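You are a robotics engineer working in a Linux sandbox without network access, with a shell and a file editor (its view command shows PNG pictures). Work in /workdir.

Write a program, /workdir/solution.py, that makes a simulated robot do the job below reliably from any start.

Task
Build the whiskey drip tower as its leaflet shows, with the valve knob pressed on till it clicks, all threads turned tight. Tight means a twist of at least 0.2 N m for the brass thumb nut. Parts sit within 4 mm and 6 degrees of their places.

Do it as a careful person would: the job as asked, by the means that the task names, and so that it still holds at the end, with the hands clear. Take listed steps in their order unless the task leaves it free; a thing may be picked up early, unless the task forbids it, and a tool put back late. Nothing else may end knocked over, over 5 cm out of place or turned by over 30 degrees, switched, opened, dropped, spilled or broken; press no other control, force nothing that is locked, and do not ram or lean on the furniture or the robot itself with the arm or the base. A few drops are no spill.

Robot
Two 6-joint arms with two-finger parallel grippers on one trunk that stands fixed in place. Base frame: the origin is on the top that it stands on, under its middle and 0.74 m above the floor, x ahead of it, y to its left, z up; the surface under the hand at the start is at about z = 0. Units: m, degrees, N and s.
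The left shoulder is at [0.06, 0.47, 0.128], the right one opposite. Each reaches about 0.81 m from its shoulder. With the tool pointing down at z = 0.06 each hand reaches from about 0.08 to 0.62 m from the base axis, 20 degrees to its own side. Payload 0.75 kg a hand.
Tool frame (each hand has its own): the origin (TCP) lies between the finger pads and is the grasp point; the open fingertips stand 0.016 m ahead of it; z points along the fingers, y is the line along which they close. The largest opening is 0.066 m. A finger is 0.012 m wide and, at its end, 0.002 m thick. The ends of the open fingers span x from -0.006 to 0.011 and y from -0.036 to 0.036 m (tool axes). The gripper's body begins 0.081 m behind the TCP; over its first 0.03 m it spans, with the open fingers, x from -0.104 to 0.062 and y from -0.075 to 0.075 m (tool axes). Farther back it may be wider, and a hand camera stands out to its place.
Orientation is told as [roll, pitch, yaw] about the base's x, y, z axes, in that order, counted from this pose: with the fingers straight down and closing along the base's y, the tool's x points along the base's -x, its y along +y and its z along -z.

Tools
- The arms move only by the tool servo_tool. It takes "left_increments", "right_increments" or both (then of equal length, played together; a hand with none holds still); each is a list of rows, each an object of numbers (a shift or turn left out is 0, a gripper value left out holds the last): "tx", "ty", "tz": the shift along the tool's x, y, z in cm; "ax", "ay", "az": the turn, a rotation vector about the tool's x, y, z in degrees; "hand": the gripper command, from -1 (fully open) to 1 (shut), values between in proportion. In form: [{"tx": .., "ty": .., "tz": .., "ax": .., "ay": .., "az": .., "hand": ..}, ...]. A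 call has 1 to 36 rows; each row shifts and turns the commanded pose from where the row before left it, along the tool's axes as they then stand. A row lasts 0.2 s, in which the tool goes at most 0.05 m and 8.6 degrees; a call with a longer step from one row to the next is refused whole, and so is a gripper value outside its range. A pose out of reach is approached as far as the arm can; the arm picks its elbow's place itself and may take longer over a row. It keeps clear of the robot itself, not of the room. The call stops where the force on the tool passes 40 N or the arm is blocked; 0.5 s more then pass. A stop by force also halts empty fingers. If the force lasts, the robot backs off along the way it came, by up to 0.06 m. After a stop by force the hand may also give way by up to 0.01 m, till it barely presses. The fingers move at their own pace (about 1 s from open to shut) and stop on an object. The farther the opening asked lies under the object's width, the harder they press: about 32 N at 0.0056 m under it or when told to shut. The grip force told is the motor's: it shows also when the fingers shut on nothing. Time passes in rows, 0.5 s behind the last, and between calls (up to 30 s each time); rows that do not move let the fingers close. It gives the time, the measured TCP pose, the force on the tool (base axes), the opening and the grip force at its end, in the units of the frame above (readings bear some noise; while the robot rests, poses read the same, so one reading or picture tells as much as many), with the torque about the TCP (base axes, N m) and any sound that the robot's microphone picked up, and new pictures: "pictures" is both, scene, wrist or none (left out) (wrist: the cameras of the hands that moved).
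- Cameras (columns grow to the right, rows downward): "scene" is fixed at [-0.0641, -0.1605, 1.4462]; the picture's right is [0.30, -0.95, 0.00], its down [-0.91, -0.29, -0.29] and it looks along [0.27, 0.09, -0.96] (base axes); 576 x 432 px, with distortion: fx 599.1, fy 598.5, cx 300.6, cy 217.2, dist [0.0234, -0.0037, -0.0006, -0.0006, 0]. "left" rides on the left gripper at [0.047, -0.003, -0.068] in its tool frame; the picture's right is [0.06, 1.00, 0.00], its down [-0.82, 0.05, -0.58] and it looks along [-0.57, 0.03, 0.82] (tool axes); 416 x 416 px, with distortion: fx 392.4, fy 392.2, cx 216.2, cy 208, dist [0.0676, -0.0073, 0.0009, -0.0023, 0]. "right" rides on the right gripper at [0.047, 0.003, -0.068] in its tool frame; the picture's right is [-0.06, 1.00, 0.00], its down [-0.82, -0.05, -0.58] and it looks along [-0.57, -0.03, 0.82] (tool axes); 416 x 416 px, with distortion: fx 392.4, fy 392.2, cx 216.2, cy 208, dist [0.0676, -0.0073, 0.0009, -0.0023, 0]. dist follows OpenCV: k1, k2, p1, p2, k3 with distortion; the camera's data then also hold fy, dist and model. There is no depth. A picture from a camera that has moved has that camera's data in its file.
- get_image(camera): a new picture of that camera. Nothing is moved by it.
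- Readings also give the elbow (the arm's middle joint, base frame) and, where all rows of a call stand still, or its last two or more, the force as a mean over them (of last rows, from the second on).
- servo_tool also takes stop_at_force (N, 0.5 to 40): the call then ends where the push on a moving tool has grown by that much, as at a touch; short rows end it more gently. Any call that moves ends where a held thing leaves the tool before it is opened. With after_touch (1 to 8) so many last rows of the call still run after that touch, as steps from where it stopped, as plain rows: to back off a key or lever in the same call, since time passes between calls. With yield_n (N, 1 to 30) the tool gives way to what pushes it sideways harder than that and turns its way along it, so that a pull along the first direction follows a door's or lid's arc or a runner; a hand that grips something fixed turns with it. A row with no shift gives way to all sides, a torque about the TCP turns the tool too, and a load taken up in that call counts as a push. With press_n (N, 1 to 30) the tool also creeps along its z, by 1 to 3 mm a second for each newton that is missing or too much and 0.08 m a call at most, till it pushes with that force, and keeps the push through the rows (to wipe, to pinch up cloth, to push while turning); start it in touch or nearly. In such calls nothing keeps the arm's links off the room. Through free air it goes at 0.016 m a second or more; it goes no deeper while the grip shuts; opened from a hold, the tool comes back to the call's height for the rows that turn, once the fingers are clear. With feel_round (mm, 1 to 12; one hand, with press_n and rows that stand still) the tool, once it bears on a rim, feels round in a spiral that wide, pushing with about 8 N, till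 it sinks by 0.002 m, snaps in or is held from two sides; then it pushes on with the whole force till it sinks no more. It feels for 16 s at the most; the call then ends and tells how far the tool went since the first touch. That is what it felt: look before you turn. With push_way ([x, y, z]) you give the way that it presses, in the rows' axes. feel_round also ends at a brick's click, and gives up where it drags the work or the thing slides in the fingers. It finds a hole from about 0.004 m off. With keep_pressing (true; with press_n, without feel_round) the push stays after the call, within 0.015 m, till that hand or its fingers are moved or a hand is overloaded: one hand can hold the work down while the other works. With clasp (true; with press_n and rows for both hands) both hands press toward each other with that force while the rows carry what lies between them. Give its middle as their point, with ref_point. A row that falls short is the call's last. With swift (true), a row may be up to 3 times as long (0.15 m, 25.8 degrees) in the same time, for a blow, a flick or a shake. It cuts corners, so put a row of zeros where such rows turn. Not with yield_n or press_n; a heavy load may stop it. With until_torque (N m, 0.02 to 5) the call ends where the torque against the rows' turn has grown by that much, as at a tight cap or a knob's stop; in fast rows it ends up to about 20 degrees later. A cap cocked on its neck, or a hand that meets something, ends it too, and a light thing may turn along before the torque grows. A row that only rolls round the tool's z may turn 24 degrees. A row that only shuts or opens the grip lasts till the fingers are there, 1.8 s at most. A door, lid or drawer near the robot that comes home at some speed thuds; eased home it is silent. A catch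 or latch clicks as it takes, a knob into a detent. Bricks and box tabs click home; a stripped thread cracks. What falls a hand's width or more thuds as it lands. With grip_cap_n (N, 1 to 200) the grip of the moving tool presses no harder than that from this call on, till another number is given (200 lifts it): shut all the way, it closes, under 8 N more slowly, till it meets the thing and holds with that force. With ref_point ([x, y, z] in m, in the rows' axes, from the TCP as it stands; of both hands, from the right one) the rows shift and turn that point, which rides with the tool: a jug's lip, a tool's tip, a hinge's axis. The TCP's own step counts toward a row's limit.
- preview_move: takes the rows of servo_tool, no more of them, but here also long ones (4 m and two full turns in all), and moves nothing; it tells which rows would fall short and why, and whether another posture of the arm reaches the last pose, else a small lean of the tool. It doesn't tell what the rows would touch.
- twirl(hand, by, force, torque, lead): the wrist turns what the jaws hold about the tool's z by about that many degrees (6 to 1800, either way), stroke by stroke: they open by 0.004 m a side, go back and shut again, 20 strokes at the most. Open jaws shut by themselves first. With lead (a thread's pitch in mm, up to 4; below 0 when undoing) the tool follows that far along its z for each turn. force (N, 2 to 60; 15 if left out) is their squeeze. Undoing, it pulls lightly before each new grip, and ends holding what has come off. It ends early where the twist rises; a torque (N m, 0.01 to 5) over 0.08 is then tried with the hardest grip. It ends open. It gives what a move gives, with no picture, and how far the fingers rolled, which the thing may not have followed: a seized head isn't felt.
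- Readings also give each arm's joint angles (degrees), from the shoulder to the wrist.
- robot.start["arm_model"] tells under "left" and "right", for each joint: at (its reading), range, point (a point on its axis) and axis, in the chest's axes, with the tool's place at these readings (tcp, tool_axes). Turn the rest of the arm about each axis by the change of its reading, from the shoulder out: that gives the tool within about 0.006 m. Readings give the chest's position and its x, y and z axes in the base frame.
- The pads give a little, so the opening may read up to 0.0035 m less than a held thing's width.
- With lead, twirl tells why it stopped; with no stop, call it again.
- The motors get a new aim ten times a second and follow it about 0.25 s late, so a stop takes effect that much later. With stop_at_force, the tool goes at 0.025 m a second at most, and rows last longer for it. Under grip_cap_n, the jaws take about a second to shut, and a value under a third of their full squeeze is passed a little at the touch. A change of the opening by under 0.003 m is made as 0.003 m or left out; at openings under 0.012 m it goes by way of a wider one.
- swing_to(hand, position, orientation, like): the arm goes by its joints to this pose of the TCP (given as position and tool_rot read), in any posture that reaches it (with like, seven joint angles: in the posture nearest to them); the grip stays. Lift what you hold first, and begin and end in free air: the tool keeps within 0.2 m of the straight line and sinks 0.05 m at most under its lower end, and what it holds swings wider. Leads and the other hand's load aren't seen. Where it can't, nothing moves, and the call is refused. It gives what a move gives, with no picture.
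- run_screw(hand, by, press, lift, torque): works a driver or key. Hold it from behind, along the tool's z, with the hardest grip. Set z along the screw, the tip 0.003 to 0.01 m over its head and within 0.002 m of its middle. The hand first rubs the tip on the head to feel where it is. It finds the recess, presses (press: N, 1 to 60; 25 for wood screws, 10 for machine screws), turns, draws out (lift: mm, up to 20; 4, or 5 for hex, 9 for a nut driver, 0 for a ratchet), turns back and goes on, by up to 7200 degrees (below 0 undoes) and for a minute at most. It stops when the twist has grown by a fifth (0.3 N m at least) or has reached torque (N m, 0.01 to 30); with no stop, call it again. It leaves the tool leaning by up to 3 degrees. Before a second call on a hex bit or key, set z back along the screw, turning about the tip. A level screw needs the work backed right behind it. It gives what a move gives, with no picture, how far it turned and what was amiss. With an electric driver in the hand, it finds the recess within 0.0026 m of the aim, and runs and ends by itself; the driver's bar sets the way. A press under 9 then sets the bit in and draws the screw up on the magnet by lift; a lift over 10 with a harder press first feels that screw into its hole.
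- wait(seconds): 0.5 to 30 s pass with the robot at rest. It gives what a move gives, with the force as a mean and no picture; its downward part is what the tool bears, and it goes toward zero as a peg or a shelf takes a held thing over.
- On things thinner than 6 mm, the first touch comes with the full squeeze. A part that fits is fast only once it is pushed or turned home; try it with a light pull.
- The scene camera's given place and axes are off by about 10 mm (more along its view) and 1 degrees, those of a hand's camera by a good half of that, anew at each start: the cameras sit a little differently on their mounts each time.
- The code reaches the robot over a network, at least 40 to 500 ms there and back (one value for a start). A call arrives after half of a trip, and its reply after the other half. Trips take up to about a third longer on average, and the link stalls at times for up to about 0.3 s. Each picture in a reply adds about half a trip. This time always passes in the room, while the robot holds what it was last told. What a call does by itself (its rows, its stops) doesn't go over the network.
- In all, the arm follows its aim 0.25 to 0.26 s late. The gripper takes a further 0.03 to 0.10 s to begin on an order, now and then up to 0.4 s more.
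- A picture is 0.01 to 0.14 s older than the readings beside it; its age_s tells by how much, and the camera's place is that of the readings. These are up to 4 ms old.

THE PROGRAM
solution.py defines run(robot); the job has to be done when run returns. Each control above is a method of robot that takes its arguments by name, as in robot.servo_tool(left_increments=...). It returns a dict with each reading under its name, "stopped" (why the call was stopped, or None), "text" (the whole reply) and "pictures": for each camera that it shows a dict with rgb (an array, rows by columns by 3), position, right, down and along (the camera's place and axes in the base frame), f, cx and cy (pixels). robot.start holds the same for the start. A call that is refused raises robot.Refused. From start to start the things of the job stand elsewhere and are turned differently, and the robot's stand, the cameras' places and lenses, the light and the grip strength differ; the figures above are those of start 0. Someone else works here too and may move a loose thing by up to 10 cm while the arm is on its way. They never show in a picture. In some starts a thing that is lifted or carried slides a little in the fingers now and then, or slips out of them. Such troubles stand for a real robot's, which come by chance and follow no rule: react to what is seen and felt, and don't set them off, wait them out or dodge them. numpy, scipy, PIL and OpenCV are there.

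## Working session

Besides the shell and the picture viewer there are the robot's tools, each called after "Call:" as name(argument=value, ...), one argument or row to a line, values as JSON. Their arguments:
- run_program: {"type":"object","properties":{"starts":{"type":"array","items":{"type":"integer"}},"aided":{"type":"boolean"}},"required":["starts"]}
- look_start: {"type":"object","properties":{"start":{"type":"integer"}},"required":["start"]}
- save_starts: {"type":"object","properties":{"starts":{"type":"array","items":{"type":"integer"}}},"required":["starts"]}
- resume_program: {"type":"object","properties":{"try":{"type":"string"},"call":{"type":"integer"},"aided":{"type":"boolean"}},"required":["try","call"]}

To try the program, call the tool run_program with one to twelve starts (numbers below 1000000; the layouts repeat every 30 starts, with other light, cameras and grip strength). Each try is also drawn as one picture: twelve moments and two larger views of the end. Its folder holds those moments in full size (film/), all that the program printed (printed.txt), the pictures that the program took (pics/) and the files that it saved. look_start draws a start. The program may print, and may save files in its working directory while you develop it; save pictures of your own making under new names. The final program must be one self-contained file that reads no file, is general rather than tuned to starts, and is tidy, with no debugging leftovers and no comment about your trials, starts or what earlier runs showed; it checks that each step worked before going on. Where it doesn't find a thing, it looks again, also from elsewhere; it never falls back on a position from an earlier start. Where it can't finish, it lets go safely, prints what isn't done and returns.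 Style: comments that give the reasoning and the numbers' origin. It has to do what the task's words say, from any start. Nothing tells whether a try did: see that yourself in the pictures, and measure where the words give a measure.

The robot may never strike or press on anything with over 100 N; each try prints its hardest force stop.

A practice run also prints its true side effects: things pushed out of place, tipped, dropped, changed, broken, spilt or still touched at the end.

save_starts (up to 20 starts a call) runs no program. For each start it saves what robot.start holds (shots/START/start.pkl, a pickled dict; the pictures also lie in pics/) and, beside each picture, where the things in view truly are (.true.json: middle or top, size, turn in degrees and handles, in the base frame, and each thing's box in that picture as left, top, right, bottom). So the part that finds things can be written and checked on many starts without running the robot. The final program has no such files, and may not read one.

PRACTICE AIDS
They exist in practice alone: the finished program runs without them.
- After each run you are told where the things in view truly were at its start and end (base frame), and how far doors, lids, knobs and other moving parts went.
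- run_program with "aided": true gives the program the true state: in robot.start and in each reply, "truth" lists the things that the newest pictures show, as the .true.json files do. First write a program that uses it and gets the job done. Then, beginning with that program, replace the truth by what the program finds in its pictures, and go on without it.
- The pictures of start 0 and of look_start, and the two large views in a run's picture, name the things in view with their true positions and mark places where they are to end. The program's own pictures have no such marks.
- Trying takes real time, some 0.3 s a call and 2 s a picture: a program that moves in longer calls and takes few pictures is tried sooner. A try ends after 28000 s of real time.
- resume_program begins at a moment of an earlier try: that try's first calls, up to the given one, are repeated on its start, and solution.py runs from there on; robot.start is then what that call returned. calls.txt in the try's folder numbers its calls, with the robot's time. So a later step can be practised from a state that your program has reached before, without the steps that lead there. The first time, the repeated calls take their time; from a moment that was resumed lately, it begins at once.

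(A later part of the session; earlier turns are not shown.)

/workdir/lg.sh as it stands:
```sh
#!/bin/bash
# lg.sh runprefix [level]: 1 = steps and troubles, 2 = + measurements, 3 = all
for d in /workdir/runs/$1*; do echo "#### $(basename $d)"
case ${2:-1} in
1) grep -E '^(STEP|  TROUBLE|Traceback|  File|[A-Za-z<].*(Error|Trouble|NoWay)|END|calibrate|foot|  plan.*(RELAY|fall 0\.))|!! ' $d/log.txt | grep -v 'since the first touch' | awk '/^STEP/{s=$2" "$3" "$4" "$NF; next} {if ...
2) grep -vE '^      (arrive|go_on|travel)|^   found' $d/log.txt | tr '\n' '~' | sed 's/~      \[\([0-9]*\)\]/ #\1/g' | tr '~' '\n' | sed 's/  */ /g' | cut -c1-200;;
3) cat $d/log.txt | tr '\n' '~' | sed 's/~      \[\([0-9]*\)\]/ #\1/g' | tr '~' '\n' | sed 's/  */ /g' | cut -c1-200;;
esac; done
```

Call:
resume_program(
  try="021_start6",
  call=574,
)

```text
start 6: the program ran to its end; ended at 1503 s after 61 calls; force stops 0; side effects: none; picture: runs/030_start6/film.png
truly, at the start (base frame, m): tower foot middle [0.411, 0.016, 0.125], turned -77.0 degrees; catch flask middle [0.2, 0.033, 0.034], turned 88.0 degrees; short copper spacer middle [0.269, 0.194, 0.052], turned -90.0 degrees; long black spacer middle [0.319, 0.219, 0.062], turned -90.0 degrees; short copper spacer middle [0.269, 0.244, 0.052], turned -90.0 degrees; long black spacer middle [0.319, 0.269, 0.062], turned -90.0 degrees; short copper spacer middle [0.269, 0.294, 0.052], turned -90.0 degrees; long black spacer middle [0.319, 0.319, 0.062], turned -90.0 degrees; walnut tower deck middle [0.451, 0.386, 0.024], turned -90.0 degrees; walnut tower deck middle [0.451, 0.234, 0.024], turned -90.0 degrees; clear spice jar middle [0.297, -0.439, 0.035], turned -88.0 degrees; stem filter middle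 [0.553, -0.272, 0.045], turned -108.0 degrees; spice basket middle [0.259, -0.065, 0.028], turned 50.0 degrees; drip spreader middle [0.286, -0.309, 0.016], turned -42.0 degrees; amber whiskey tank middle [0.502, -0.335, 0.037], turned -155.0 degrees; valve rod middle [0.49, -0.27, 0.057], turned -90.0 degrees
truly, at the end (base frame, m): tower foot middle [0.427, 0.075, 0.125], turned -160.0 degrees; long black spacer middle [0.445, 0.029, 0.168], turned 145.0 degrees; long black spacer middle [0.463, 0.136, 0.168], turned 50.0 degrees; short copper spacer middle [0.36, 0.099, 0.062], turned 129.0 degrees; long black spacer middle [0.33, 0.339, 0.062], turned -84.0 degrees; walnut tower deck middle [0.428, 0.073, 0.11], turned -160.0 degrees; walnut tower deck middle [0.47, 0.266, 0.024], turned -84.0 degrees; clear spice jar middle [0.426, 0.08, 0.127], turned -11.0 degrees; stem filter middle [0.425, 0.081, 0.157], turned 128.0 degrees; spice basket middle [0.425, 0.081, 0.15], turned 35.0 degrees; drip spreader middle [0.425, 0.08, 0.186], turned -64.0 degrees; amber whiskey tank middle [0.502, -0.335, 0.037], turned -155.0 degrees; valve rod middle [0.49, -0.27, 0.057], turned -90.0 degrees; tank lid middle [0.508, -0.478, 0.01], turned 52.0 degrees; brass thumb nut middle [0.19, 0.475, 0.008], turned 48.0 degrees; brass thumb nut middle [0.257, 0.356, 0.016], turned -150.0 degrees
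```

```bash
cd /workdir; ./lg.sh 030 2 | cut -c1-250 | head -60
```

```text
#### 030_start6
restore ../021_start6/ck_done10_1317.5.pkl
left -44 13
plain [[ 58.09 31.92 45.7 -32.63 78.1 57.81]
 [ 46.18 18.07 68.11 4.17 50.5 0.5 ]
 [ 34.32 32.07 45.67 40.7 78.26 -56.47]]
 forth [ 2.9 1.16 -10.59] F[-7. 4. -4.] back [-0.03 -1.25 -8.44] F[-4. 7. -5.]
 forth [ 3.14 0.49 -6.12] F[-7. 5. -3.] back [-0.18 -1.15 -5.79] F[-5. 8. -4.]
 forth [ 2.5 0.86 -5.52] F[-7. 4. -4.] back [ 1.26 -2.05 -3.98] F[-3. 6. -3.]
torque [[ 58.09 31.92 45.7 -32.63 78.1 57.81]
 [ 46.18 18.07 68.11 4.17 50.5 0.5 ]
 [ 34.32 32.07 45.67 40.7 78.26 -56.47]]
 forth [ 1.91 1.75 -3.32] F[-6. 4. -4.] back [-0.22 -0.61 -0.87] F[-5. 8. -4.]
 forth [ 1.95 2.45 -0.66] F[-7. 5. -4.] back [-0.47 -1.16 -0.14] F[-4. 7. -3.]
 forth [1.79 1.89 0.53] F[-8. 5. -4.] back [-0.58 -0.39 0.6 ] F[-4. 8. -4.]
hold [[ 58.11 30.28 57.73 -34.57 69.84 64.41]
 [ 46.21 18.25 77.01 4.22 41.41 0.43]
 [ 34.36 30.43 57.71 42.63 70.04 -63.12]]
 shut 15 [ 0.57 0.01 -0.98] F[-4. 5. 0.] forth [-2.36 2.71 1.69] F[-15. 11. 3.] open [-0.07 2.51 -2.81] F[-6. 3. -1.] back [ 2.15 1.05 -2.03] F[-4. 7. -1.]
 shut 11 [11.96 9.93 -1.51] F[-1. 6. 1.] forth [-17.8 -18.05 -1.5 ] F[-5. 0. -2.] open [-8.33 -8.36 -1.5 ] F[-6. 4. -2.] back [-2.73 -2.54 -1.21] F[-4. 7. -3.]
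 shut 12 [-0.19 0.14 -1.24] F[-4. 7. 0.] forth [-16.55 -15.15 -0.41] F[-10. 4. -1.] open [-6.92 -6.87 -0.25] F[-5. 3. -2.] back [ 3.58 2.38 -1.55] F[-4. 6. -3.]
hold+torque [[ 58.11 30.28 57.73 -34.57 69.84 64.41]
 [ 46.21 18.25 77.01 4.22 41.41 0.43]
 [ 34.36 30.43 57.71 42.63 70.04 -63.12]]
 shut 11 [ 1.68 1.02 -1.01] F[-4. 6. 0.] forth [-16.73 -16.09 1.19] F[-11. 4. -3.] open [-6.44 -7.63 0.66] F[-8. 4. -2.] back [ 7.14 4.2 -1.68] F[-3. 7. -2.]
 shut 10 [ 4.84 0.86 -1.76] F[-5. 6. 0.] forth [-17.24 -19.39 -1.83] F[-7. -4. -2.] open [-5.9 -6.75 -2.65] F[-2. -1. 2.] back [10.65 7.05 -4.4 ] F[-4. 6. -2.]
 shut 10 [ 5.54 1.13 -3.92] F[-0. -0. -0.] forth [-17.73 -19.64 -3.87] F[-7. -3. -4.] open [-5.98 -8.36 -3.54] F[-6. -1. -1.] back [13.54 10.09 -8.43] F[-4. 7. -2.]
```

```bash
cd /workdir && ls && wc -l src/*.py dev.py e*.py && cat mk.sh && cat src/a_base.py src/b_arm.py
```

```text
__pycache__
at.sh
ba1.py
cal1.pkl
cal9.pkl
ck.py
dbg.sh
dev.py
e1.py
e10.py
e11.py
e12.py
e13.py
e2.py
e3.py
e4.py
e5.py
e6.py
e7.py
e8.py
e9.py
ed.py
fake.py
fake2.py
fit1.py
fit2.py
geo.py
kin.py
last.sh
lg.sh
lib0.py
lib1.py
log.txt
mk.sh
off.py
pics
runs
sec.py
shots
show.py
solution.py
src
src_bak1
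start0
t1.py
t10.py
t11.py
t12.py
t13.py
t14.py
t15.py
t16.py
t17.py
t18.py
t2.py
t3.py
t4.py
t5.py
t6.py
t7.py
t8.py
t9.py
tab.py
v
   121 src/a_base.py
   251 src/b_arm.py
   121 src/c_view.py
   100 src/d_cal.py
   225 src/f_room.py
   133 src/g_shape.py
    39 src/h_parts.py
   111 src/i_fit.py
   199 src/j_find.py
   176 src/k_survey.py
   172 src/m_plan.py
   302 src/n_act.py
    27 src/o_turn.py
    79 src/p_job.py
    49 dev.py
    28 e1.py
    30 e10.py
    23 e11.py
    28 e12.py
    26 e13.py
    26 e2.py
    23 e3.py
    52 e4.py
    77 e5.py
    25 e6.py
     9 e7.py
    23 e8.py
     8 e9.py
     9 ed.py
  2492 total
#!/bin/bash
cd /workdir; cat src/[a-y]_*.py dev.py "$@" > solution.py; python3 -m py_compile solution.py
import copy
import functools
import itertools
import math

import cv2
import numpy as np
from scipy import linalg, ndimage, optimize
from scipy.sparse import csgraph
from scipy.spatial.transform import Rotation

MM = 0.001
DEG = math.pi / 180
UP = np.array([0.0, 0.0, 1.0])


class Trouble(Exception):
    """A step went wrong; the caller may look again and have another go."""


class NoWay(Trouble):
    """No free way or grasp was found."""


class Stopped(Trouble):
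    """The robot ended a move early: by force, by torque, or because the load left the hand."""


# ---------------------------------------------------------------- geometry

def turn(axis, angle):
    """Rotation matrices about coordinate axis 0, 1 or 2, for one angle or an array of them."""
    angle = np.asarray(angle, float)
    i, j = (axis + 1) % 3, (axis + 2) % 3
    matrix = np.zeros(angle.shape + (3, 3))
    matrix[..., axis, axis] = 1
    matrix[..., i, i] = matrix[..., j, j] = np.cos(angle)
    matrix[..., j, i] = np.sin(angle)
    matrix[..., i, j] = -np.sin(angle)
    return matrix


def frame(position=(0, 0, 0), rotation=np.eye(3)):
    """4 x 4 poses from positions and rotation matrices (both may be stacks)."""
    position, rotation = np.asarray(position, float), np.asarray(rotation, float)
    pose = np.zeros(np.broadcast_shapes(position.shape[:-1], rotation.shape[:-2]) + (4, 4))
    pose[..., :3, :3] = rotation
    pose[..., :3, 3] = position
    pose[..., 3, 3] = 1
    return pose


def turn_pose(yaw):
    return frame(rotation=turn(2, yaw))


def inverse(pose):
    rotation = np.swapaxes(pose[..., :3, :3], -1, -2)
    return frame(-(rotation @ pose[..., :3, 3:])[..., 0], rotation)


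def nudge(six):
    """The pose made of a shift (first three numbers) and a rotation vector."""
    return frame(six[:3], cv2.Rodrigues(np.array(six[3:6], float))[0])


def rotation_vector(rotation):
    return Rotation.from_matrix(rotation).as_rotvec()


def carry(pose, points):
    """Points given in a pose's own axes, in the axes that the pose is given in."""
    return np.asarray(points, float) @ np.swapaxes(pose[..., :3, :3], -1, -2) + (
        pose[..., None, :3, 3] if pose.ndim > 2 else pose[:3, 3])


def raised(pose, height):
    return frame((0, 0, height)) @ pose


def length(vectors):
    return np.linalg.norm(vectors, axis=-1)


def unit(vectors):
    return vectors / np.maximum(length(vectors), 1e-12)[..., None]


def wrap(angle):
    return (angle + math.pi) % (2 * math.pi) - math.pi


def tilt_of(pose):
    return math.acos(np.clip(pose[2, 2], -1, 1))


def yaw_of(pose):
    return math.atan2(pose[1, 0], pose[0, 0])


def leaning(heading, lean):
    """Tool axes with the fingers closing level and leaning from straight down toward `heading`.

    A positive lean has the hand's camera on top, a negative one has it underneath.
    """
    return turn(2, heading) @ turn(1, math.pi - np.asarray(lean)) @ turn(2, math.pi)


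def upright_to(axis):
    """The rotation that tips z onto `axis` by the shortest way."""
    axis = unit(np.asarray(axis, float))
    hinge = np.array([-axis[1], axis[0], 0.0])
    hinge = unit(hinge) if length(hinge) > 1e-9 else np.array([1.0, 0.0, 0.0])
    return cv2.Rodrigues(hinge * math.acos(np.clip(axis[2], -1, 1)))[0]


def between(start, end, step, swing):
    """Poses on the straight way from `start` to `end` (both included), at most `step` and `swing` apart."""
    shift, spin = end[:3, 3] - start[:3, 3], rotation_vector(start[:3, :3].T @ end[:3, :3])
    share = np.linspace(0, 1, 2 + int(max(length(shift) / step, length(spin) / swing)))[:, None]
    return frame(start[:3, 3] + share * shift, start[:3, :3] @ Rotation.from_rotvec(share * spin).as_matrix())


# ---------------------------------------------------------------- the arms

# Link lengths and joint ranges are those of robot.start["arm_model"], unwound to all joints at zero.
UPPER_ARM = np.array([0.05955, 0.0, 0.3])
FOREARM, HAND = 0.3, 0.1997
FULL_REACH = 0.601      # from shoulder to wrist, with the elbow at the end of the range below
# The ranges keep some degrees off the stops, off the stretched elbow (11 degrees) and off the
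# straight wrist, where the robot's own solver could jump to another posture.
JOINT_LOW = np.array([-170, -95, 26, -165, 14, -171]) * DEG
JOINT_HIGH = np.array([170, 66, 172, 165, 122, 171]) * DEG
RUN_UP = np.array([0.6, 1.6, 1.4, 0.9, 1.0, 0.8]) * DEG     # enough to take each joint out of its sticking
OPEN = 0.066


def deadband(joints):
    """How far each joint's command has to lead before friction lets it follow.

    Measured by coming to the same posture from both sides. The shoulder's grows with the arm's weight on it.
    """
    elbow_reach = (turn(1, joints[1]) @ UPPER_ARM)[0]
    return np.array([0.14, np.clip(0.52 + 1.75 * elbow_reach, 0.25, 0.92), 0.36, 0.15, 0.2, 0.13]) * DEG


class Arm:
    """One arm: its true kinematics (found by calibration) and its moves in joint space."""

    def __init__(self, link, name):
        self.link, self.name = link, name
        self.side = 1.0 if name == "right" else -1.0
        self.shoulder = np.array([0.06, -0.47 * self.side, 0.128])
        self.offset = np.zeros(6)       # true joint angles less the read ones
        self.base = np.eye(4)           # small error in the place of the whole arm
        self.told_mount = inverse(self.read_pose()) @ told_camera(link.reading["pictures"][name])
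        self.mount = self.told_mount    # the camera's true place in the tool's axes
        self.aim = self.joints          # the joints' command, leaving aside what holds up the arm's weight
        # The last pose arrived at, the way each joint came to it, and the trim of the aim that it took.
        self.goal, self.sense, self.trim = self.tool, np.zeros(6), np.zeros(6)
        self.opening = OPEN             # the room that the fingers take up
        self.load = None                # the part in the hand
        self.hold = np.eye(4)           # its pose in the tool's axes
        self.grasp = None               # and how it was taken

    def chain(self, joints):
        """Elbow, wrist and tool pose of the ideal arm."""
        q = np.moveaxis(np.asarray(joints, float), -1, 0)
        axes = turn(2, self.side * q[0]) @ turn(1, q[1])
        elbow = self.shoulder + axes @ UPPER_ARM
        axes = axes @ turn(1, q[2])
        wrist = elbow + FOREARM * axes[..., 2]
        axes = axes @ turn(2, self.side * q[3]) @ turn(1, q[4]) @ turn(2, self.side * q[5])
        return elbow, wrist, frame(wrist + HAND * axes[..., 2], axes)

    def unchain(self, pose):
        """Joints of the ideal arm for a tool pose, elbow up; NaN where it is out of reach."""
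        reach = pose[..., :3, 3] - HAND * pose[..., :3, 2] - self.shoulder
        upper, crook = length(UPPER_ARM), math.atan2(UPPER_ARM[0], UPPER_ARM[2])
        cosine = ((reach ** 2).sum(-1) - upper ** 2 - FOREARM ** 2) / (2 * upper * FOREARM)
        bend = np.arccos(np.where(abs(cosine) <= 1, cosine, np.nan))
        waist = np.arctan2(reach[..., 1], reach[..., 0])
        lift = (np.arctan2(length(reach[..., :2]), reach[..., 2]) - crook
                - np.arctan2(FOREARM * np.sin(bend), upper + FOREARM * np.cos(bend)))
        rest = np.swapaxes(turn(2, waist) @ turn(1, lift + bend + crook), -1, -2) @ pose[..., :3, :3]
        return np.stack([self.side * waist, lift, bend + crook,
                         self.side * np.arctan2(rest[..., 1, 2], rest[..., 0, 2]),
                         np.arccos(np.clip(rest[..., 2, 2], -1, 1)),
                         self.side * np.arctan2(rest[..., 2, 1], -rest[..., 2, 0])], -1)

    def tool_at(self, joints):
        return self.base @ self.chain(joints + self.offset)[2]

    def joints_for(self, pose):
        return self.unchain(inverse(self.base) @ pose) - self.offset

    @staticmethod
    def in_range(joints, slack=0.0):
        """Whether postures keep to the ranges, with the block on the gripper off the forearm and the wrist off
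        the waist's axis, where the waist's angle would be left to chance."""
        _, lift, elbow, _, bend, roll = np.moveaxis(joints, -1, 0)
        outward = turn(1, lift)[..., 0, :] @ UPPER_ARM + FOREARM * np.sin(lift + elbow)
        return (((joints > JOINT_LOW - slack) & (joints < JOINT_HIGH + slack)).all(-1) & (outward > 0.08 - 0.3 * slack)
                & (bend < 102 * DEG + np.maximum(abs(roll) - 35 * DEG, 0) / 2 + slack))

    def read_pose(self):
        reading = self.link.reading
        angles = Rotation.from_euler("xyz", reading[self.name + "_tool_rot"], degrees=True)
        return frame(reading[self.name + "_position"], angles.as_matrix() @ np.diag([-1.0, 1.0, -1.0]))

    def finer_joints(self, pose):
        """The pose is told more finely than the joint angles, so take them from it where that agrees."""
        told = np.delete(self.link.reading[self.name + "_joint angles"], 2) * DEG
        joints = self.unchain(pose)
        return joints if (abs(joints - told) < 0.5 * DEG).all() else told

    @property
    def joints(self):
        return self.finer_joints(self.read_pose())

    @property
    def tool(self):
        return self.tool_at(self.joints)

    @property
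    def width(self):
        return self.link.reading[self.name + "_grip_width"]

    @property
    def holding(self):
        """Whether the fingers stand as they should on the load; the pads give by up to 3.5 mm."""
        return self.load is not None and -4.5 * MM < self.width - self.grasp.width < 2 * MM

    @property
    def force(self):
        return np.array(self.link.reading[self.name + "_wrist_force"])

    def play(self, aims, **options):
        """Commands joint aims, one a row, counted on from the last aim."""
        poses, rows = self.chain(np.vstack([self.aim, aims]))[2], []
        for start, end in zip(poses, poses[1:]):
            # A row may go 0.05 m and turn 8.6 degrees.
            pieces = between(start, end, 0.048, 8.4 * DEG)
            for step in inverse(pieces[:-1]) @ pieces[1:]:
                values = np.r_[step[:3, 3] * 100, rotation_vector(step[:3, :3]) / DEG]
                rows.append(dict(zip(("tx", "ty", "tz", "ax", "ay", "az"), map(float, values))))
        for first in range(0, len(rows), 36):
            reading = self.link.call("servo_tool", **{self.name + "_increments": rows[first:first + 36]}, **options)
            if reading["stopped"]:
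                self.stay()
                raise Stopped("the %s arm was stopped: %s" % (self.name, reading["stopped"]))
        self.aim = np.array(aims[-1])

    @staticmethod
    def led(path, here, sense):
        """Aims for waypoints, with each joint led by its deadband in the sense (-1 to 1) that it last moved in."""
        aims = []
        for joints in path:
            moving = abs(joints - here) > 0.03 * DEG
            sense = np.where(moving, np.sign(joints - here), sense)
            here = np.where(moving, joints, here)
            aims.append(joints + sense * deadband(joints))
        return np.array(aims)

    def follow(self, path, **options):
        """Goes through joint waypoints. Any lag beyond the deadband is put down to sag and made up for."""
        here = self.joints
        sense = np.clip((self.aim - here) / deadband(here), -1, 1)
        self.aim = here + sense * deadband(here)
        self.play(self.led(path, here, sense), **options)

    def paced(self, corners, step=0.03, swing=6 * DEG):
        """Waypoints along a polyline in joint space, eased in and out so that the arm does not overshoot."""
        corners = np.vstack([self.joints, corners])
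        fine = np.vstack([np.linspace(a, b, 2 + int(abs(b - a).max() / DEG))[1:]
                          for a, b in zip(corners, corners[1:])])
        fine = np.vstack([corners[0], fine])
        poses = self.chain(fine)[2]
        steps = inverse(poses[:-1]) @ poses[1:]
        effort = np.maximum(length(steps[:, :3, 3]) / step, length(rotation_vector(steps[:, :3, :3])) / swing)
        effort = np.r_[0, np.cumsum(np.maximum(effort, abs(np.diff(fine, axis=0)).max(1) / (12 * DEG)) + 1e-9)]
        speeds = np.ones(math.ceil(effort[-1] + 0.9) + (effort[-1] > 1))
        speeds[0] = 0.6
        speeds[-1] = 0.3
        if len(speeds) > 2:
            speeds[-2] = 0.7
        marks = np.cumsum(speeds) / speeds.sum() * effort[-1]
        return np.stack([np.interp(marks, effort, column) for column in fine.T], -1)

    def straight(self, goal):
        """Joint waypoints that keep the tool on the straight way to a pose."""
        return self.joints_for(between(self.tool, goal, 0.01, 3 * DEG)[1:])

    def glide(self, goal, step=0.02, **options):
        """Moves the tool straight to a pose."""
        path = self.straight(goal)
        if not self.in_range(path, 3.5 * DEG).all() or abs(np.diff(np.vstack([self.joints, path]), axis=0)).max() > 1:
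            raise NoWay("the %s arm cannot follow a straight way" % self.name)
        self.follow(self.paced(path, step), **options)

    def arrive(self, goal, way, tolerance=0.7 * MM):
        """Brings the tool to rest at a pose, ready to go on along `way`.

        Friction stops a joint short by an amount that is hard to foresee but, to half a millimetre, the same
        after the same run-up. So the run-up is repeated, with the aim trimmed by the mean of what was missed.
        """
        end, start = self.joints_for(np.array([goal, frame(-0.014 * way) @ goal]))
        if not self.in_range(np.array([start, end]), 3 * DEG).all():
            raise NoWay("the %s arm cannot get there" % self.name)
        sense = np.where(end > start, 1, -1)
        first = start - sense * np.maximum(RUN_UP - abs(end - start), 0)
        trim = lead = sense * deadband(end)
        ramp = np.vstack([first - 2 * lead, np.linspace(first, end, 7)])
        self.follow(self.paced([first], 0.02))
        for gain in (0.8, 0.55, 0.4, 0.3):
            self.play(ramp + trim)
            miss = goal[:3, 3] - self.tool[:3, 3]
            say('      arrive', miss / MM) #D
            trim = trim + (0.9 if length(miss) > 2.5 * MM else gain) * (end - self.joints)
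            if length(miss - way * (miss @ way)) < tolerance and abs(miss @ way) < 3 * tolerance:
                break
        self.goal, self.sense, self.trim = goal, sense, (trim + self.aim - end) / 2 - lead

    def go_on(self, goal, step=0.008, **options):
        """Goes straight on from the last arrival with the same trim."""
        path = self.joints_for(between(self.goal, goal, step, 5 * DEG))
        if not self.in_range(path, 4 * DEG).all():
            raise NoWay("the %s arm cannot go on" % self.name)
        aims = self.led(path[1:], path[0], self.sense)
        self.play(aims + self.trim, **options)
        self.goal, self.sense = goal, np.sign(aims[-1] - path[-1])
        say('      go_on', (goal[:3, 3] - self.tool[:3, 3]) / MM, 'F', self.force) #D

    def stay(self):
        """Takes the tool's present pose as the last arrival, after the robot has moved it by its own feeling."""
        self.aim, self.goal = self.joints, self.tool
        self.trim = -self.sense * deadband(self.aim)

    def press(self, way, force, rows=4, **options):
        """Lets the robot creep along `way` until it pushes with a force."""
        before = self.tool #D
        reading = self.link.call("servo_tool", **{self.name + "_increments": [{"tz": 0.0}] * rows}, press_n=force,
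                                 push_way=[float(part) for part in way @ self.tool[:3, :3]], **options)
        say('      press', (self.tool[:3, 3] - before[:3, 3]) / MM, 'F', self.force) #D
        self.stay()
        return reading

    def grip(self, opening, **options):
        """Sets the fingers to an opening; 0 shuts them on whatever lies between."""
        hand = float(np.clip(1 - 2 * opening / OPEN, -1, 1))
        self.link.call("servo_tool", **{self.name + "_increments": [{"hand": hand}]}, **options)
        self.opening = self.width

    def look(self):
        picture = self.link.robot.get_image(camera=self.name)["pictures"][self.name]
        joints = self.finer_joints(told_camera(picture) @ inverse(self.told_mount))
        return View(picture, self, joints)


class Link:
    """The robot and its latest readings."""

    def __init__(self, robot):
        self.robot, self.reading = robot, robot.start

    def call(self, control, **arguments):
        try:
            self.reading = getattr(self.robot, control)(**arguments)
        except self.robot.Refused as refusal:
            raise Trouble("%s was refused: %s" % (control, refusal))
        note(self.reading) #D
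        return self.reading
```

```bash
cd /workdir && cat src/c_view.py src/d_cal.py src/f_room.py
```

```text
# ---------------------------------------------------------------- pictures

def told_camera(picture):
    axes = np.array([picture["right"], picture["down"], picture["along"]], float).T
    left, _, right = np.linalg.svd(axes)
    return frame(picture["position"], left @ right)


# The corners of a finger (tool axes; y counts from its pad).
FINGER_CORNERS = np.array([(side * x, y, z) for side in (-1, 1) for x, y, z in (
    (6, 0, 17), (6, 3, 17), (12, 0, 0), (12, 9, 0), (17, 3, -20), (17, 19, -20), (24, 6, -45), (24, 27, -45))]) * MM


EDGE_FLOOR = 0.05   # change of log colour over a pixel; grain and wood texture stay about at this
MAP_RIM = 40        # empty pixels around an edge map, so that a shifted outline never runs off it


class View:
    """A picture of a hand's camera with the lens's distortion taken out, and where it was taken."""

    def __init__(self, picture, arm, joints):
        self.focal = np.array([picture["f"], picture.get("fy", picture["f"])])
        self.centre = np.array([picture["cx"], picture["cy"]])
        lens = np.array([[self.focal[0], 0, self.centre[0]], [0, self.focal[1], self.centre[1]], [0, 0, 1]])
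        self.size = np.array(picture["rgb"].shape[1::-1])
        maps = cv2.initUndistortRectifyMap(lens, np.array(picture.get("dist", np.zeros(5)), float), None,
                                           lens, tuple(self.size), cv2.CV_32FC1)
        self.rgb = cv2.remap(np.asarray(picture["rgb"], np.uint8), *maps, cv2.INTER_CUBIC,
                             borderMode=cv2.BORDER_REPLICATE)
        self.arm, self.joints, self.opening = arm, joints, arm.width
        self.place()

    def place(self):
        self.tool = self.arm.tool_at(self.joints)
        self.pose = self.tool @ self.arm.mount

    @property
    def eye(self):
        return self.pose[:3, 3]

    def project(self, points):
        local = (np.asarray(points, float) - self.eye) @ self.pose[:3, :3]
        return local[..., :2] / np.maximum(local[..., 2:], 1e-3) * self.focal + self.centre

    def bearings(self, pixels):
        """Directions through pixels, in the camera's axes."""
        flat = (np.asarray(pixels, float) - self.centre) / self.focal
        return np.concatenate([flat, np.ones(flat.shape[:-1] + (1,))], -1)

    def on_level(self, pixels, height):
        rays = self.bearings(pixels) @ self.pose[:3, :3].T
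        return self.eye + rays * (height - self.eye[2]) / np.minimum(rays[..., 2:], -1e-3)

    def soft(self):
        """Log colours, in which an edge is as strong in shade as in light."""
        return cv2.GaussianBlur(np.log(self.rgb.astype(np.float32) + 20), (0, 0), 0.7)

    def wood(self):
        """The colour of the table, which fills the redder part of any picture."""
        colours = self.soft[::6, ::6].reshape(-1, 3)
        redness = colours[:, 0] - colours[:, 2]
        return np.median(colours[redness > np.percentile(redness, 90) - 0.2], 0)

    def unhidden(self):
        """Where the hand's own fingers are not in the picture."""
        mask = np.ones(self.size[::-1], np.uint8)
        mask[:4] = mask[-4:] = mask[:, :4] = mask[:, -4:] = 0
        for side in (1, -1):
            corners = (FINGER_CORNERS + (0, self.opening / 2, 0)) * (1, side, 1)
            pixels = self.project(carry(self.pose @ inverse(self.arm.mount), corners))
            outline = cv2.convexHull(np.round(np.clip(pixels, -4000, 4000)).astype(np.int32))
            cv2.polylines(cv2.fillConvexPoly(mask, outline, 0), [outline], True, 0, 15)
        return mask > 0

    def edge_maps(self):
        """Half-size maps, one for each of eight directions, of how well a line that way lies on an edge.

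        Edges across the direction count against it, so that speckle and print come out near nothing.
        """
        slopes = np.stack([cv2.Sobel(self.soft, cv2.CV_32F, i, 1 - i, scale=1 / 8) for i in (1, 0)])
        dx, dy = np.take_along_axis(slopes, np.square(slopes).sum(0).argmax(-1)[None, ..., None], -1)[..., 0]
        thin = cv2.Canny((dx * 1e4).astype(np.int16), (dy * 1e4).astype(np.int16), 100, 100, L2gradient=True) > 0
        size = np.hypot(dx, dy)
        strength = np.clip(size / (0.6 * EDGE_FLOOR) - 0.4, 0, 1) * (thin & self.unhidden) / (size ** 2 + 1e-9)
        cosine, sine = (cv2.GaussianBlur(5 * strength * part, (0, 0), 2)[::2, ::2]
                        for part in (dy * dy - dx * dx, -2 * dx * dy))
        angle = np.arange(8)[:, None, None] * math.pi / 4
        maps = np.clip(cosine * np.cos(angle) + sine * np.sin(angle), -0.5, 1)
        return np.pad((100 * maps).astype(np.int8), ((0, 0), (MAP_RIM, MAP_RIM), (MAP_RIM, MAP_RIM)))

    def prepared(self):
        """Works out what copies of this view can share."""
        return self if self.soft.size and self.unhidden.size else None

    def clear_at(self, pixels):
        column, row = np.moveaxis(np.clip(np.round(pixels), 0, self.size - 1).astype(int), -1, 0)
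        return self.unhidden[row, column]

    def shows(self, points):
        """Which points are in the picture. The camera lies between the pads, so they hide nothing else that does."""
        pixels = self.project(points)
        framed = ((pixels > 4) & (pixels < self.size - 5)).all(-1) & ((points - self.eye) @ self.pose[:3, 2] > 0.03)
        gripped = abs((points - self.tool[:3, 3]) @ self.tool[:3, 1]) < self.opening / 2 + 1.5 * MM
        return framed & (self.clear_at(pixels) | gripped)

    def from_above(self, centre, height, half, pitch):
        """The level plane at `height` as seen from straight above: columns along x, rows along y."""
        line = np.arange(-half, half, pitch)
        x, y = np.meshgrid(centre[0] + line, centre[1] + line)
        pixels = self.project(np.stack([x, y, np.full_like(x, height)], -1))
        return sample(self.rgb, pixels, cv2.INTER_CUBIC), self.clear_at(pixels)


def sample(image, pixels, how=cv2.INTER_LINEAR):
    return cv2.remap(image, np.asarray(pixels, np.float32), None, how, borderMode=cv2.BORDER_REPLICATE)


# ---------------------------------------------------------------- calibration on the granite

SLAB_TOP = 0.018
SPECKLE_PITCH = 0.7 * MM    # about one pixel of a view from above the rods


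def granite_in(view, centre, half, pitch=1.5 * MM):
    """Where a view shows busy texture that is paler than the wood: only the slab has that over a hand's width."""
    top, seen = view.from_above(centre, SLAB_TOP, half, pitch)
    top = np.log(top.astype(np.float32) + 20)
    grey = top.mean(-1)
    busy = cv2.GaussianBlur(abs(grey - cv2.GaussianBlur(grey, (0, 0), 2)), (0, 0), 2)
    blueness = np.diff(view.soft[::8, ::8, ::2])
    pale = cv2.GaussianBlur(top[..., 2] - top[..., 0], (0, 0), 3) > np.percentile(blueness, 15) + 0.25
    return (busy > 0.04) & pale & seen, seen


def speckles(view, centre, half=0.14):
    """SIFT features of the slab's plane around `centre`: bearings in the camera's axes, and descriptors."""
    top, seen = view.from_above(centre, SLAB_TOP, half, SPECKLE_PITCH)
    granite = cv2.resize(granite_in(view, centre, half)[0].astype(np.uint8), seen.shape[::-1])
    mask = cv2.erode(granite & seen, np.ones((5, 5), np.uint8))
    spots, descriptors = cv2.SIFT_create(contrastThreshold=0.03).detectAndCompute(
        cv2.cvtColor(top, cv2.COLOR_RGB2GRAY), mask)
    if len(spots) < 8:
        return np.zeros((0, 3)), np.zeros((0, 128), np.float32)
    places = np.array([spot.pt for spot in spots]) * SPECKLE_PITCH - half + centre[:2]
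    return view.bearings(view.project(np.c_[places, np.full(len(places), SLAB_TOP)])), descriptors


def on_slab(poses, bearings):
    rays = (poses[..., :3, :3] @ bearings[..., None])[..., 0]
    return poses[..., :2, 3] + rays[..., :2] * (SLAB_TOP - poses[..., 2, 3:]) / rays[..., 2:]


def pair_up(first, second):
    """Index pairs of descriptors that match clearly better than any other (Lowe's ratio)."""
    if min(len(first), len(second)) < 8:
        return np.zeros((0, 2), int)
    found = cv2.BFMatcher().knnMatch(first, second, k=2)
    return np.array([(a.queryIdx, a.trainIdx) for a, b in found if a.distance < 0.78 * b.distance],
                    int).reshape(-1, 2)


def calibrate(views, centre):
    """Finds each arm's joint offsets and camera mount from views of the level, speckled slab.

    The same speckle has to fall on the same spot of the slab from every view. Returns the views that
    took part, and the disagreement that is left, in metres.
    """
    features = [speckles(view, centre) for view in views]
    pairs, bearings = [], []
    for i, j in itertools.combinations(range(len(views)), 2):
        found = pair_up(features[i][1], features[j][1])
        if len(found) < 20:
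            continue
        a, b = features[i][0][found[:, 0]], features[j][0][found[:, 1]]
        _, agree = cv2.findHomography(on_slab(views[i].pose, a) / MM, on_slab(views[j].pose, b) / MM,
                                      cv2.RANSAC, 0.7)
        agree = np.flatnonzero(agree) if agree is not None else []
        if len(agree) >= 20:
            # Speckles come sorted along x, so this spreads a few over what both views show.
            chosen = agree[np.linspace(0, len(agree) - 1, 9).astype(int)]
            pairs += [(i, j)] * len(chosen)
            bearings.append(np.stack([a[chosen], b[chosen]], 1))
    if not pairs:
        raise Trouble("the views of the foot have nothing in common")
    pairs, bearings = np.array(pairs), np.concatenate(bearings)
    arms = sorted({view.arm for view in views}, key=lambda arm: arm.name)
    owner = np.array([arms.index(view.arm) for view in views])
    joints = np.array([view.joints for view in views])
    # Expected sizes: joint offsets, the mount's and the arm base's shift and turn, and a reading's own error.
    per_arm = np.r_[np.array([0.8, 0.6, 0.6, 3, 3, 3]) * DEG, [8 * MM] * 3, [0.6 * DEG] * 3,
                    6 * MM, 6 * MM, 2 * MM, [0.25 * DEG] * 3]
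    sizes = np.r_[np.tile(per_arm, len(arms)), np.full(joints.size, 0.05 * DEG)]

    def cameras(scaled):
        values = scaled * sizes
        read = joints + values[18 * len(arms):].reshape(-1, 6)
        poses = np.zeros((len(views), 4, 4))
        for number, arm in enumerate(arms):
            own = values[18 * number:18 * number + 18]
            arm.offset, arm.mount = own[:6], arm.told_mount @ nudge(own[6:12])
            arm.base = frame(arm.shoulder) @ nudge(own[12:]) @ frame(-arm.shoulder)
            poses[owner == number] = arm.tool_at(read[owner == number]) @ arm.mount
        return poses

    def gaps(scaled):
        spots = on_slab(cameras(scaled)[pairs], bearings)
        return (spots[:, 0] - spots[:, 1]).ravel()

    solution = optimize.least_squares(lambda x: np.r_[gaps(x) / (0.4 * MM), x], np.zeros(len(sizes)),
                                      loss="soft_l1", f_scale=2.0, max_nfev=30, ftol=1e-4).x
    left_over = np.median(abs(gaps(solution)))
    for view, pose in zip(views, cameras(solution)):
        view.place()
        view.pose = pose
    return [views[i] for i in np.unique(pairs)], left_over


# ---------------------------------------------------------------- keeping clear

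def drum(pose, radius, bottom, top):
    """An obstacle: a cylinder along the z of `pose`."""
    return pose @ frame((0, 0, (bottom + top) / 2)), (radius, 0.0, (top - bottom) / 2)


def block(pose, low, high):
    """An obstacle: a box between two corners given in the axes of `pose`."""
    low, high = np.array(low, float), np.array(high, float)
    return pose @ frame((low + high) / 2), tuple((high - low) / 2)


def distances(points, solids):
    """How far each point is outside the nearest of the solids."""
    points = points.astype(np.float32)
    nearest = np.full(points.shape[:-1], 1.0, np.float32)
    flat = points.reshape(-1, 3)
    low, high = flat.min(0) - 0.08, flat.max(0) + 0.08
    for pose, half in solids:
        extent = abs(pose[:3, :3]) @ (half[0], half[1] or half[0], half[2])
        if (pose[:3, 3] + extent < low).any() or (pose[:3, 3] - extent > high).any():
            continue
        x, y, z = abs(pose[:3, :3].T.astype(np.float32) @ (flat - pose[:3, 3].astype(np.float32)).T)
        over = [x - half[0], y - half[1]] if half[1] else [np.sqrt(x * x + y * y) - half[0]]
        over.append(z - half[2])
        outside = np.sqrt(sum(np.maximum(side, 0) ** 2 for side in over))
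        np.minimum(nearest, (outside + np.minimum(np.maximum.reduce(over), 0)).reshape(nearest.shape), out=nearest)
    return nearest


# Balls (x, y, z, radius in mm, tool axes) that cover the gripper, as measured in pictures of it.
# A finger's y counts from its pad.
FINGER_BALLS = np.array([(side * x, y, z, radius) for side in (-1, 1) for x, y, z, radius in (
    (3.5, 1.5, 15, 2), (5, 3, 9, 3), (7.5, 4.5, 1, 4.5), (8.5, 7, -9, 7), (9, 11, -21, 9),
    (12, 15, -35, 12), (13, 16, -49, 12), (7, 15, -64, 12))]) * MM
BODY_BALLS = np.array(
    [(x, y, -84, 13) for x in (-7, 7) for y in (-64, -46, -28, -10, 10, 28, 46, 64)]        # the rail
    + [(-27, 0, -90, 18), (25, 0, -86, 15), (50, 0, -76, 12), (50, 0, -88, 13)]             # plate, camera
    + [(x, y, z, 17) for x in (-101, -78) for y in (-11, 11) for z in (-106, -124)]         # the block opposite
    + [(-52, 0, -112, 20), (-15, 0, -115, 31), (0, 0, -150, 36), (0, 0, -195, 42)]) * MM    # motor and wrist
ARM_RADIUS = 0.04


def hand_balls(opening):
    one = FINGER_BALLS + (0, opening / 2, 0, 0)
    return np.vstack([one, one * (1, -1, 1, 1), BODY_BALLS])


def arm_balls(arm, joints, opening, load_balls=None):
    """Centres (poses x balls x 3) and radii of the balls that cover an arm and what it holds."""
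    elbow, wrist, _ = arm.chain(joints + arm.offset)
    balls = hand_balls(opening) if load_balls is None else np.vstack([hand_balls(opening), load_balls])
    links = [elbow + share * (wrist - elbow) for share in np.linspace(0, 0.85, 6)]
    # The upper arm runs straight out and only then bends toward the elbow.
    upper = (turn(2, arm.side * joints[:, 0]) @ turn(1, joints[:, 1]))[..., 2]
    links += [arm.shoulder + reach * upper for reach in (0.16, 0.23, 0.3)]
    centres = np.concatenate([carry(arm.tool_at(joints), balls[:, :3]), np.stack(links, 1)], 1)
    return centres, np.r_[balls[:, 3], [ARM_RADIUS] * 5, 0.035, 0.045, 0.05, 0.055]


def arm_solids(arm, joints):
    """An arm as an obstacle to the other one, and to its sight."""
    elbow, wrist, _ = arm.chain(joints + arm.offset)
    tool, pad = arm.tool_at(joints), arm.opening / 2
    fingers = [block(tool @ turn_pose(side), (-x, pad + inner, back), (x, pad + outer, front))
               for side in (0, math.pi) for x, inner, outer, back, front in
               np.array([(9, 0, 6, 4, 17), (14, 0, 14, -18, 4), (24, 3, 27, -72, -18)]) * MM]
    return fingers + [block(tool, (-0.03, -0.077, -0.097), (0.03, 0.077, -0.07)),
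                      block(tool, (0, -0.012, -0.1), (0.064, 0.012, -0.066)),
                      block(tool, (-0.118, -0.028, -0.14), (0, 0.028, -0.09)), drum(tool, 0.045, -0.24, -0.09),
                      drum(frame(elbow, upright_to(wrist - elbow)), ARM_RADIUS, -0.04, FOREARM)]


class Room:
    """All that an arm must not touch, and ways around it."""

    def __init__(self, arms):
        self.arms = arms
        self.parts = []
        here = np.eye(4)
        # The table, the walls that close in on it, the camera mast and the arms' own bases.
        self.fixed = [block(here, (-1, -1, -1), (2, 1, 0)), block(here, (0.69, -1, -1), (2, 1, 2)),
                      block(here, (-1, 0.62, -1), (2, 2, 2)), block(here, (-1, -2, -1), (2, -0.58, 2)),
                      drum(here, 0.055, 0, 0.03), drum(here, 0.035, 0, 2)]
        self.fixed += [drum(frame(arm.shoulder * (1, 1, 0)), radius, 0, top)
                       for arm in arms for radius, top in ((0.108, 0.02), (0.075, 0.16))]
        self.pegs = []      # what the decks lay on
        self.unseen = []    # stand-ins for things that have not been looked at yet
        self.bumps = []     # (arm, posture) where something unknown was met

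    def solids(self, arm, without=()):
        solids = self.fixed + self.pegs
        for part in self.parts:
            if part not in without and all(part is not each.load for each in self.arms):
                solids = solids + part.shape.solids(part.pose)
        for other in self.arms:
            if other is not arm:
                solids = solids + arm_solids(other, other.joints)
                if other.load and other.load not in without:
                    solids = solids + other.load.shape.solids(other.tool @ other.hold)
        return solids

    def ball_gaps(self, arm, joints, opening=None, load_balls=None, without=()):
        """How far each ball of an arm is from anything, for a stack of postures; -1 where a joint is out of range."""
        joints = np.asarray(joints, float)
        flat = joints.reshape(-1, 6)
        opening = arm.opening if opening is None else opening
        gaps = np.full((len(flat), len(arm_balls(arm, np.zeros((1, 6)), opening, load_balls)[1])), -1.0)
        usable = np.flatnonzero(arm.in_range(flat, 4 * DEG))
        solids = self.solids(arm, without) + self.unseen
        for first in range(0, len(usable), 400):
            some = usable[first:first + 400]
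            centres, radii = arm_balls(arm, flat[some], opening, load_balls)
            gaps[some] = distances(centres, solids) - radii
        return gaps.reshape(joints.shape[:-1] + gaps.shape[-1:])

    def gaps(self, arm, joints, **options):
        return self.ball_gaps(arm, joints, **options).min(-1)

    def crowding(self, arm, joints, opening, without=()):
        """A cost for working in each of a stack of postures: near 0 in the open, infinite where it cannot be done."""
        gaps = self.ball_gaps(arm, joints, opening, without=without)
        # The fingertips are placed to a millimetre or so; the rest of the hand and the arm are known less well.
        needed = np.full(gaps.shape[-1], 12 * MM)
        balls = hand_balls(opening)
        needed[:len(balls)] = 1 * MM + 0.025 * length(balls[:, ::2][:, :2] - (0, 0.016))
        ease = np.maximum(gaps / needed, 0)
        spare = np.minimum(joints - JOINT_LOW, JOINT_HIGH - joints)
        cost = np.exp(0.7 * (1 - ease)).max(-1) + 0.1 * np.exp(0.7 * (1 - ease)).sum(-1)
        cost = cost + np.exp(-np.maximum(spare, 0) / (7 * DEG)).sum(-1) + 12 * np.maximum(1 - ease.min(-1), 0)
        # A load that sits 2 degrees askew in the hand moves the wrist by about 8 mm, so that much reach is kept in hand.
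        cost = cost + 2.5 * np.exp((length(arm.chain(joints)[1] - arm.shoulder) - FULL_REACH) / (8 * MM))
        return np.where((ease.min(-1) >= 0.5) & arm.in_range(joints), cost, np.inf)

    def route(self, arm, start, goal, margin):
        """Corners of a free way in joint space: the shortest through a handful of lifted postures."""
        load_balls = arm.load.shape.balls(arm.hold) if arm.load else None
        ends = arm.tool_at(np.array([start, goal]))
        end_gaps = np.maximum(self.gaps(arm, [start, goal], load_balls=load_balls), -0.012)

        def free(joints):
            # Next to its ends a way may pass as near to things as the ends themselves do.
            away = length(arm.tool_at(joints)[:, None, :3, 3] - ends[:, :3, 3])
            needed = np.minimum(margin, (end_gaps - 1 * MM + 0.15 * away).min(1))
            for bumped, posture in self.bumps:
                needed[(bumped is arm) & (abs(joints - posture)[:, :5].max(1) < 4 * DEG)] = np.inf
            return self.gaps(arm, joints, load_balls=load_balls) >= needed

        lifted = [raised(end @ frame((0, 0, -back)), up) for end in ends
                  for back in (0, 0.05, 0.11) for up in (0, 0.03, 0.06, 0.11, 0.18, 0.26) if back or up]
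        lifted += [frame(up * UP - back * unit(end[:3, 2] * (1, 1, 0))) @ end for end in ends
                   for back in (0.05, 0.11) for up in (0.01, 0.03, 0.06, 0.11)]
        nodes = arm.joints_for(np.array(lifted))
        chance = np.random.default_rng(0)
        blocked, passed = set(), set()
        nodes = np.vstack([start, goal, nodes[arm.in_range(nodes) & free(np.nan_to_num(nodes))]])
        for _ in range(4):
            tips = arm.tool_at(nodes)[:, :3, 3]
            # Going along low down counts for more, since things there may have been moved unseen.
            low = np.clip(1.2 - np.minimum(tips[:, None, 2], tips[:, 2]) / 0.15, 0, 1)
            cost = (length(tips[:, None] - tips) + 3 * low * length(tips[:, None, :2] - tips[:, :2])
                    + 0.15 * abs(nodes[:, None] - nodes).max(-1) + 0.03)
            for _ in range(120):
                for i, j in blocked:
                    cost[i, j] = cost[j, i] = 0
                _, before = csgraph.dijkstra(cost, indices=0, return_predecessors=True)
                if before[1] < 0:
                    break
                way = [1]
                while way[0]:
                    way.insert(0, before[way[0]])
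                for i, j in zip(way, way[1:]):
                    if (i, j) not in passed:
                        count = 3 + int(max(length(tips[i] - tips[j]) / max(0.7 * margin, 0.006),
                                            abs(nodes[i] - nodes[j]).max() / (2.5 * DEG)))
                        if not free(np.linspace(nodes[i], nodes[j], count)[1:-1]).all():
                            blocked.add((i, j))
                            break
                        passed.add((i, j))
                else:
                    return nodes[way[1:]]
            extra = start + chance.random((60, 1)) * (goal - start) + chance.normal(size=(60, 6)) * 0.45
            extra = extra[arm.in_range(extra)]
            nodes = np.vstack([nodes, extra[free(extra)][:14]])
        return None

    def travel(self, arm, goal, margins=(0.022, 0.011, 0.005)):
        """Takes an arm through free air to a posture; a narrow way is taken slowly, with a stop at each corner."""
        for margin in margins:
            corners = self.route(arm, arm.joints, goal, margin)
            if corners is not None:
                break
        else:
            raise NoWay("no free way for the %s arm" % arm.name)
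        say('      travel', arm.name, len(corners), margin) if margin < 0.02 else 0 #D
        for leg in corners[:, None] if arm.load or margin < 0.02 else [corners]:
            path = np.vstack([arm.joints, arm.paced(leg, min(1.4 * margin + 0.005, 0.03))])
            try:
                arm.follow(path[1:])
            except Stopped as stop:
                if arm.load:
                    raise
                reached = length(path - arm.joints).argmin()
                self.bumps.append((arm, path[min(reached + 1, len(path) - 1)]))
                arm.follow(arm.paced(path[reached::-1][:4], 0.015))
                raise NoWay(str(stop))

    def viewpoints(self, arm, target, ranges, elevations, margin=0.018, without=(), width=0.015):
        """Free postures whose camera has `target` in its middle and in plain sight; and their ways of looking."""
        heading, elevation, roll, distance = (grid.ravel() for grid in np.meshgrid(
            np.arange(0, 360, 20) * DEG, np.array(elevations) * DEG, np.arange(0, 360, 45) * DEG, ranges))
        axes = turn(2, heading) @ turn(1, math.pi / 2 + elevation) @ turn(2, roll)
        eyes = target - axes[..., 2] * distance[:, None]
        joints = arm.joints_for(frame(eyes, axes) @ inverse(arm.mount))
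        good = np.flatnonzero(arm.in_range(joints) & (abs(joints[:, 3]) < 100 * DEG))
        if len(good):
            share = np.linspace(0.1, 0.85, 14)[:, None, None]
            sight = distances(eyes[good] + share * (target - eyes[good]), self.solids(arm, without))
            good = good[(sight > width * share[..., 0]).all(0)]
        if len(good):
            good = good[self.gaps(arm, joints[good]) > margin]
        return joints[good], axes[good, :, 2]
```

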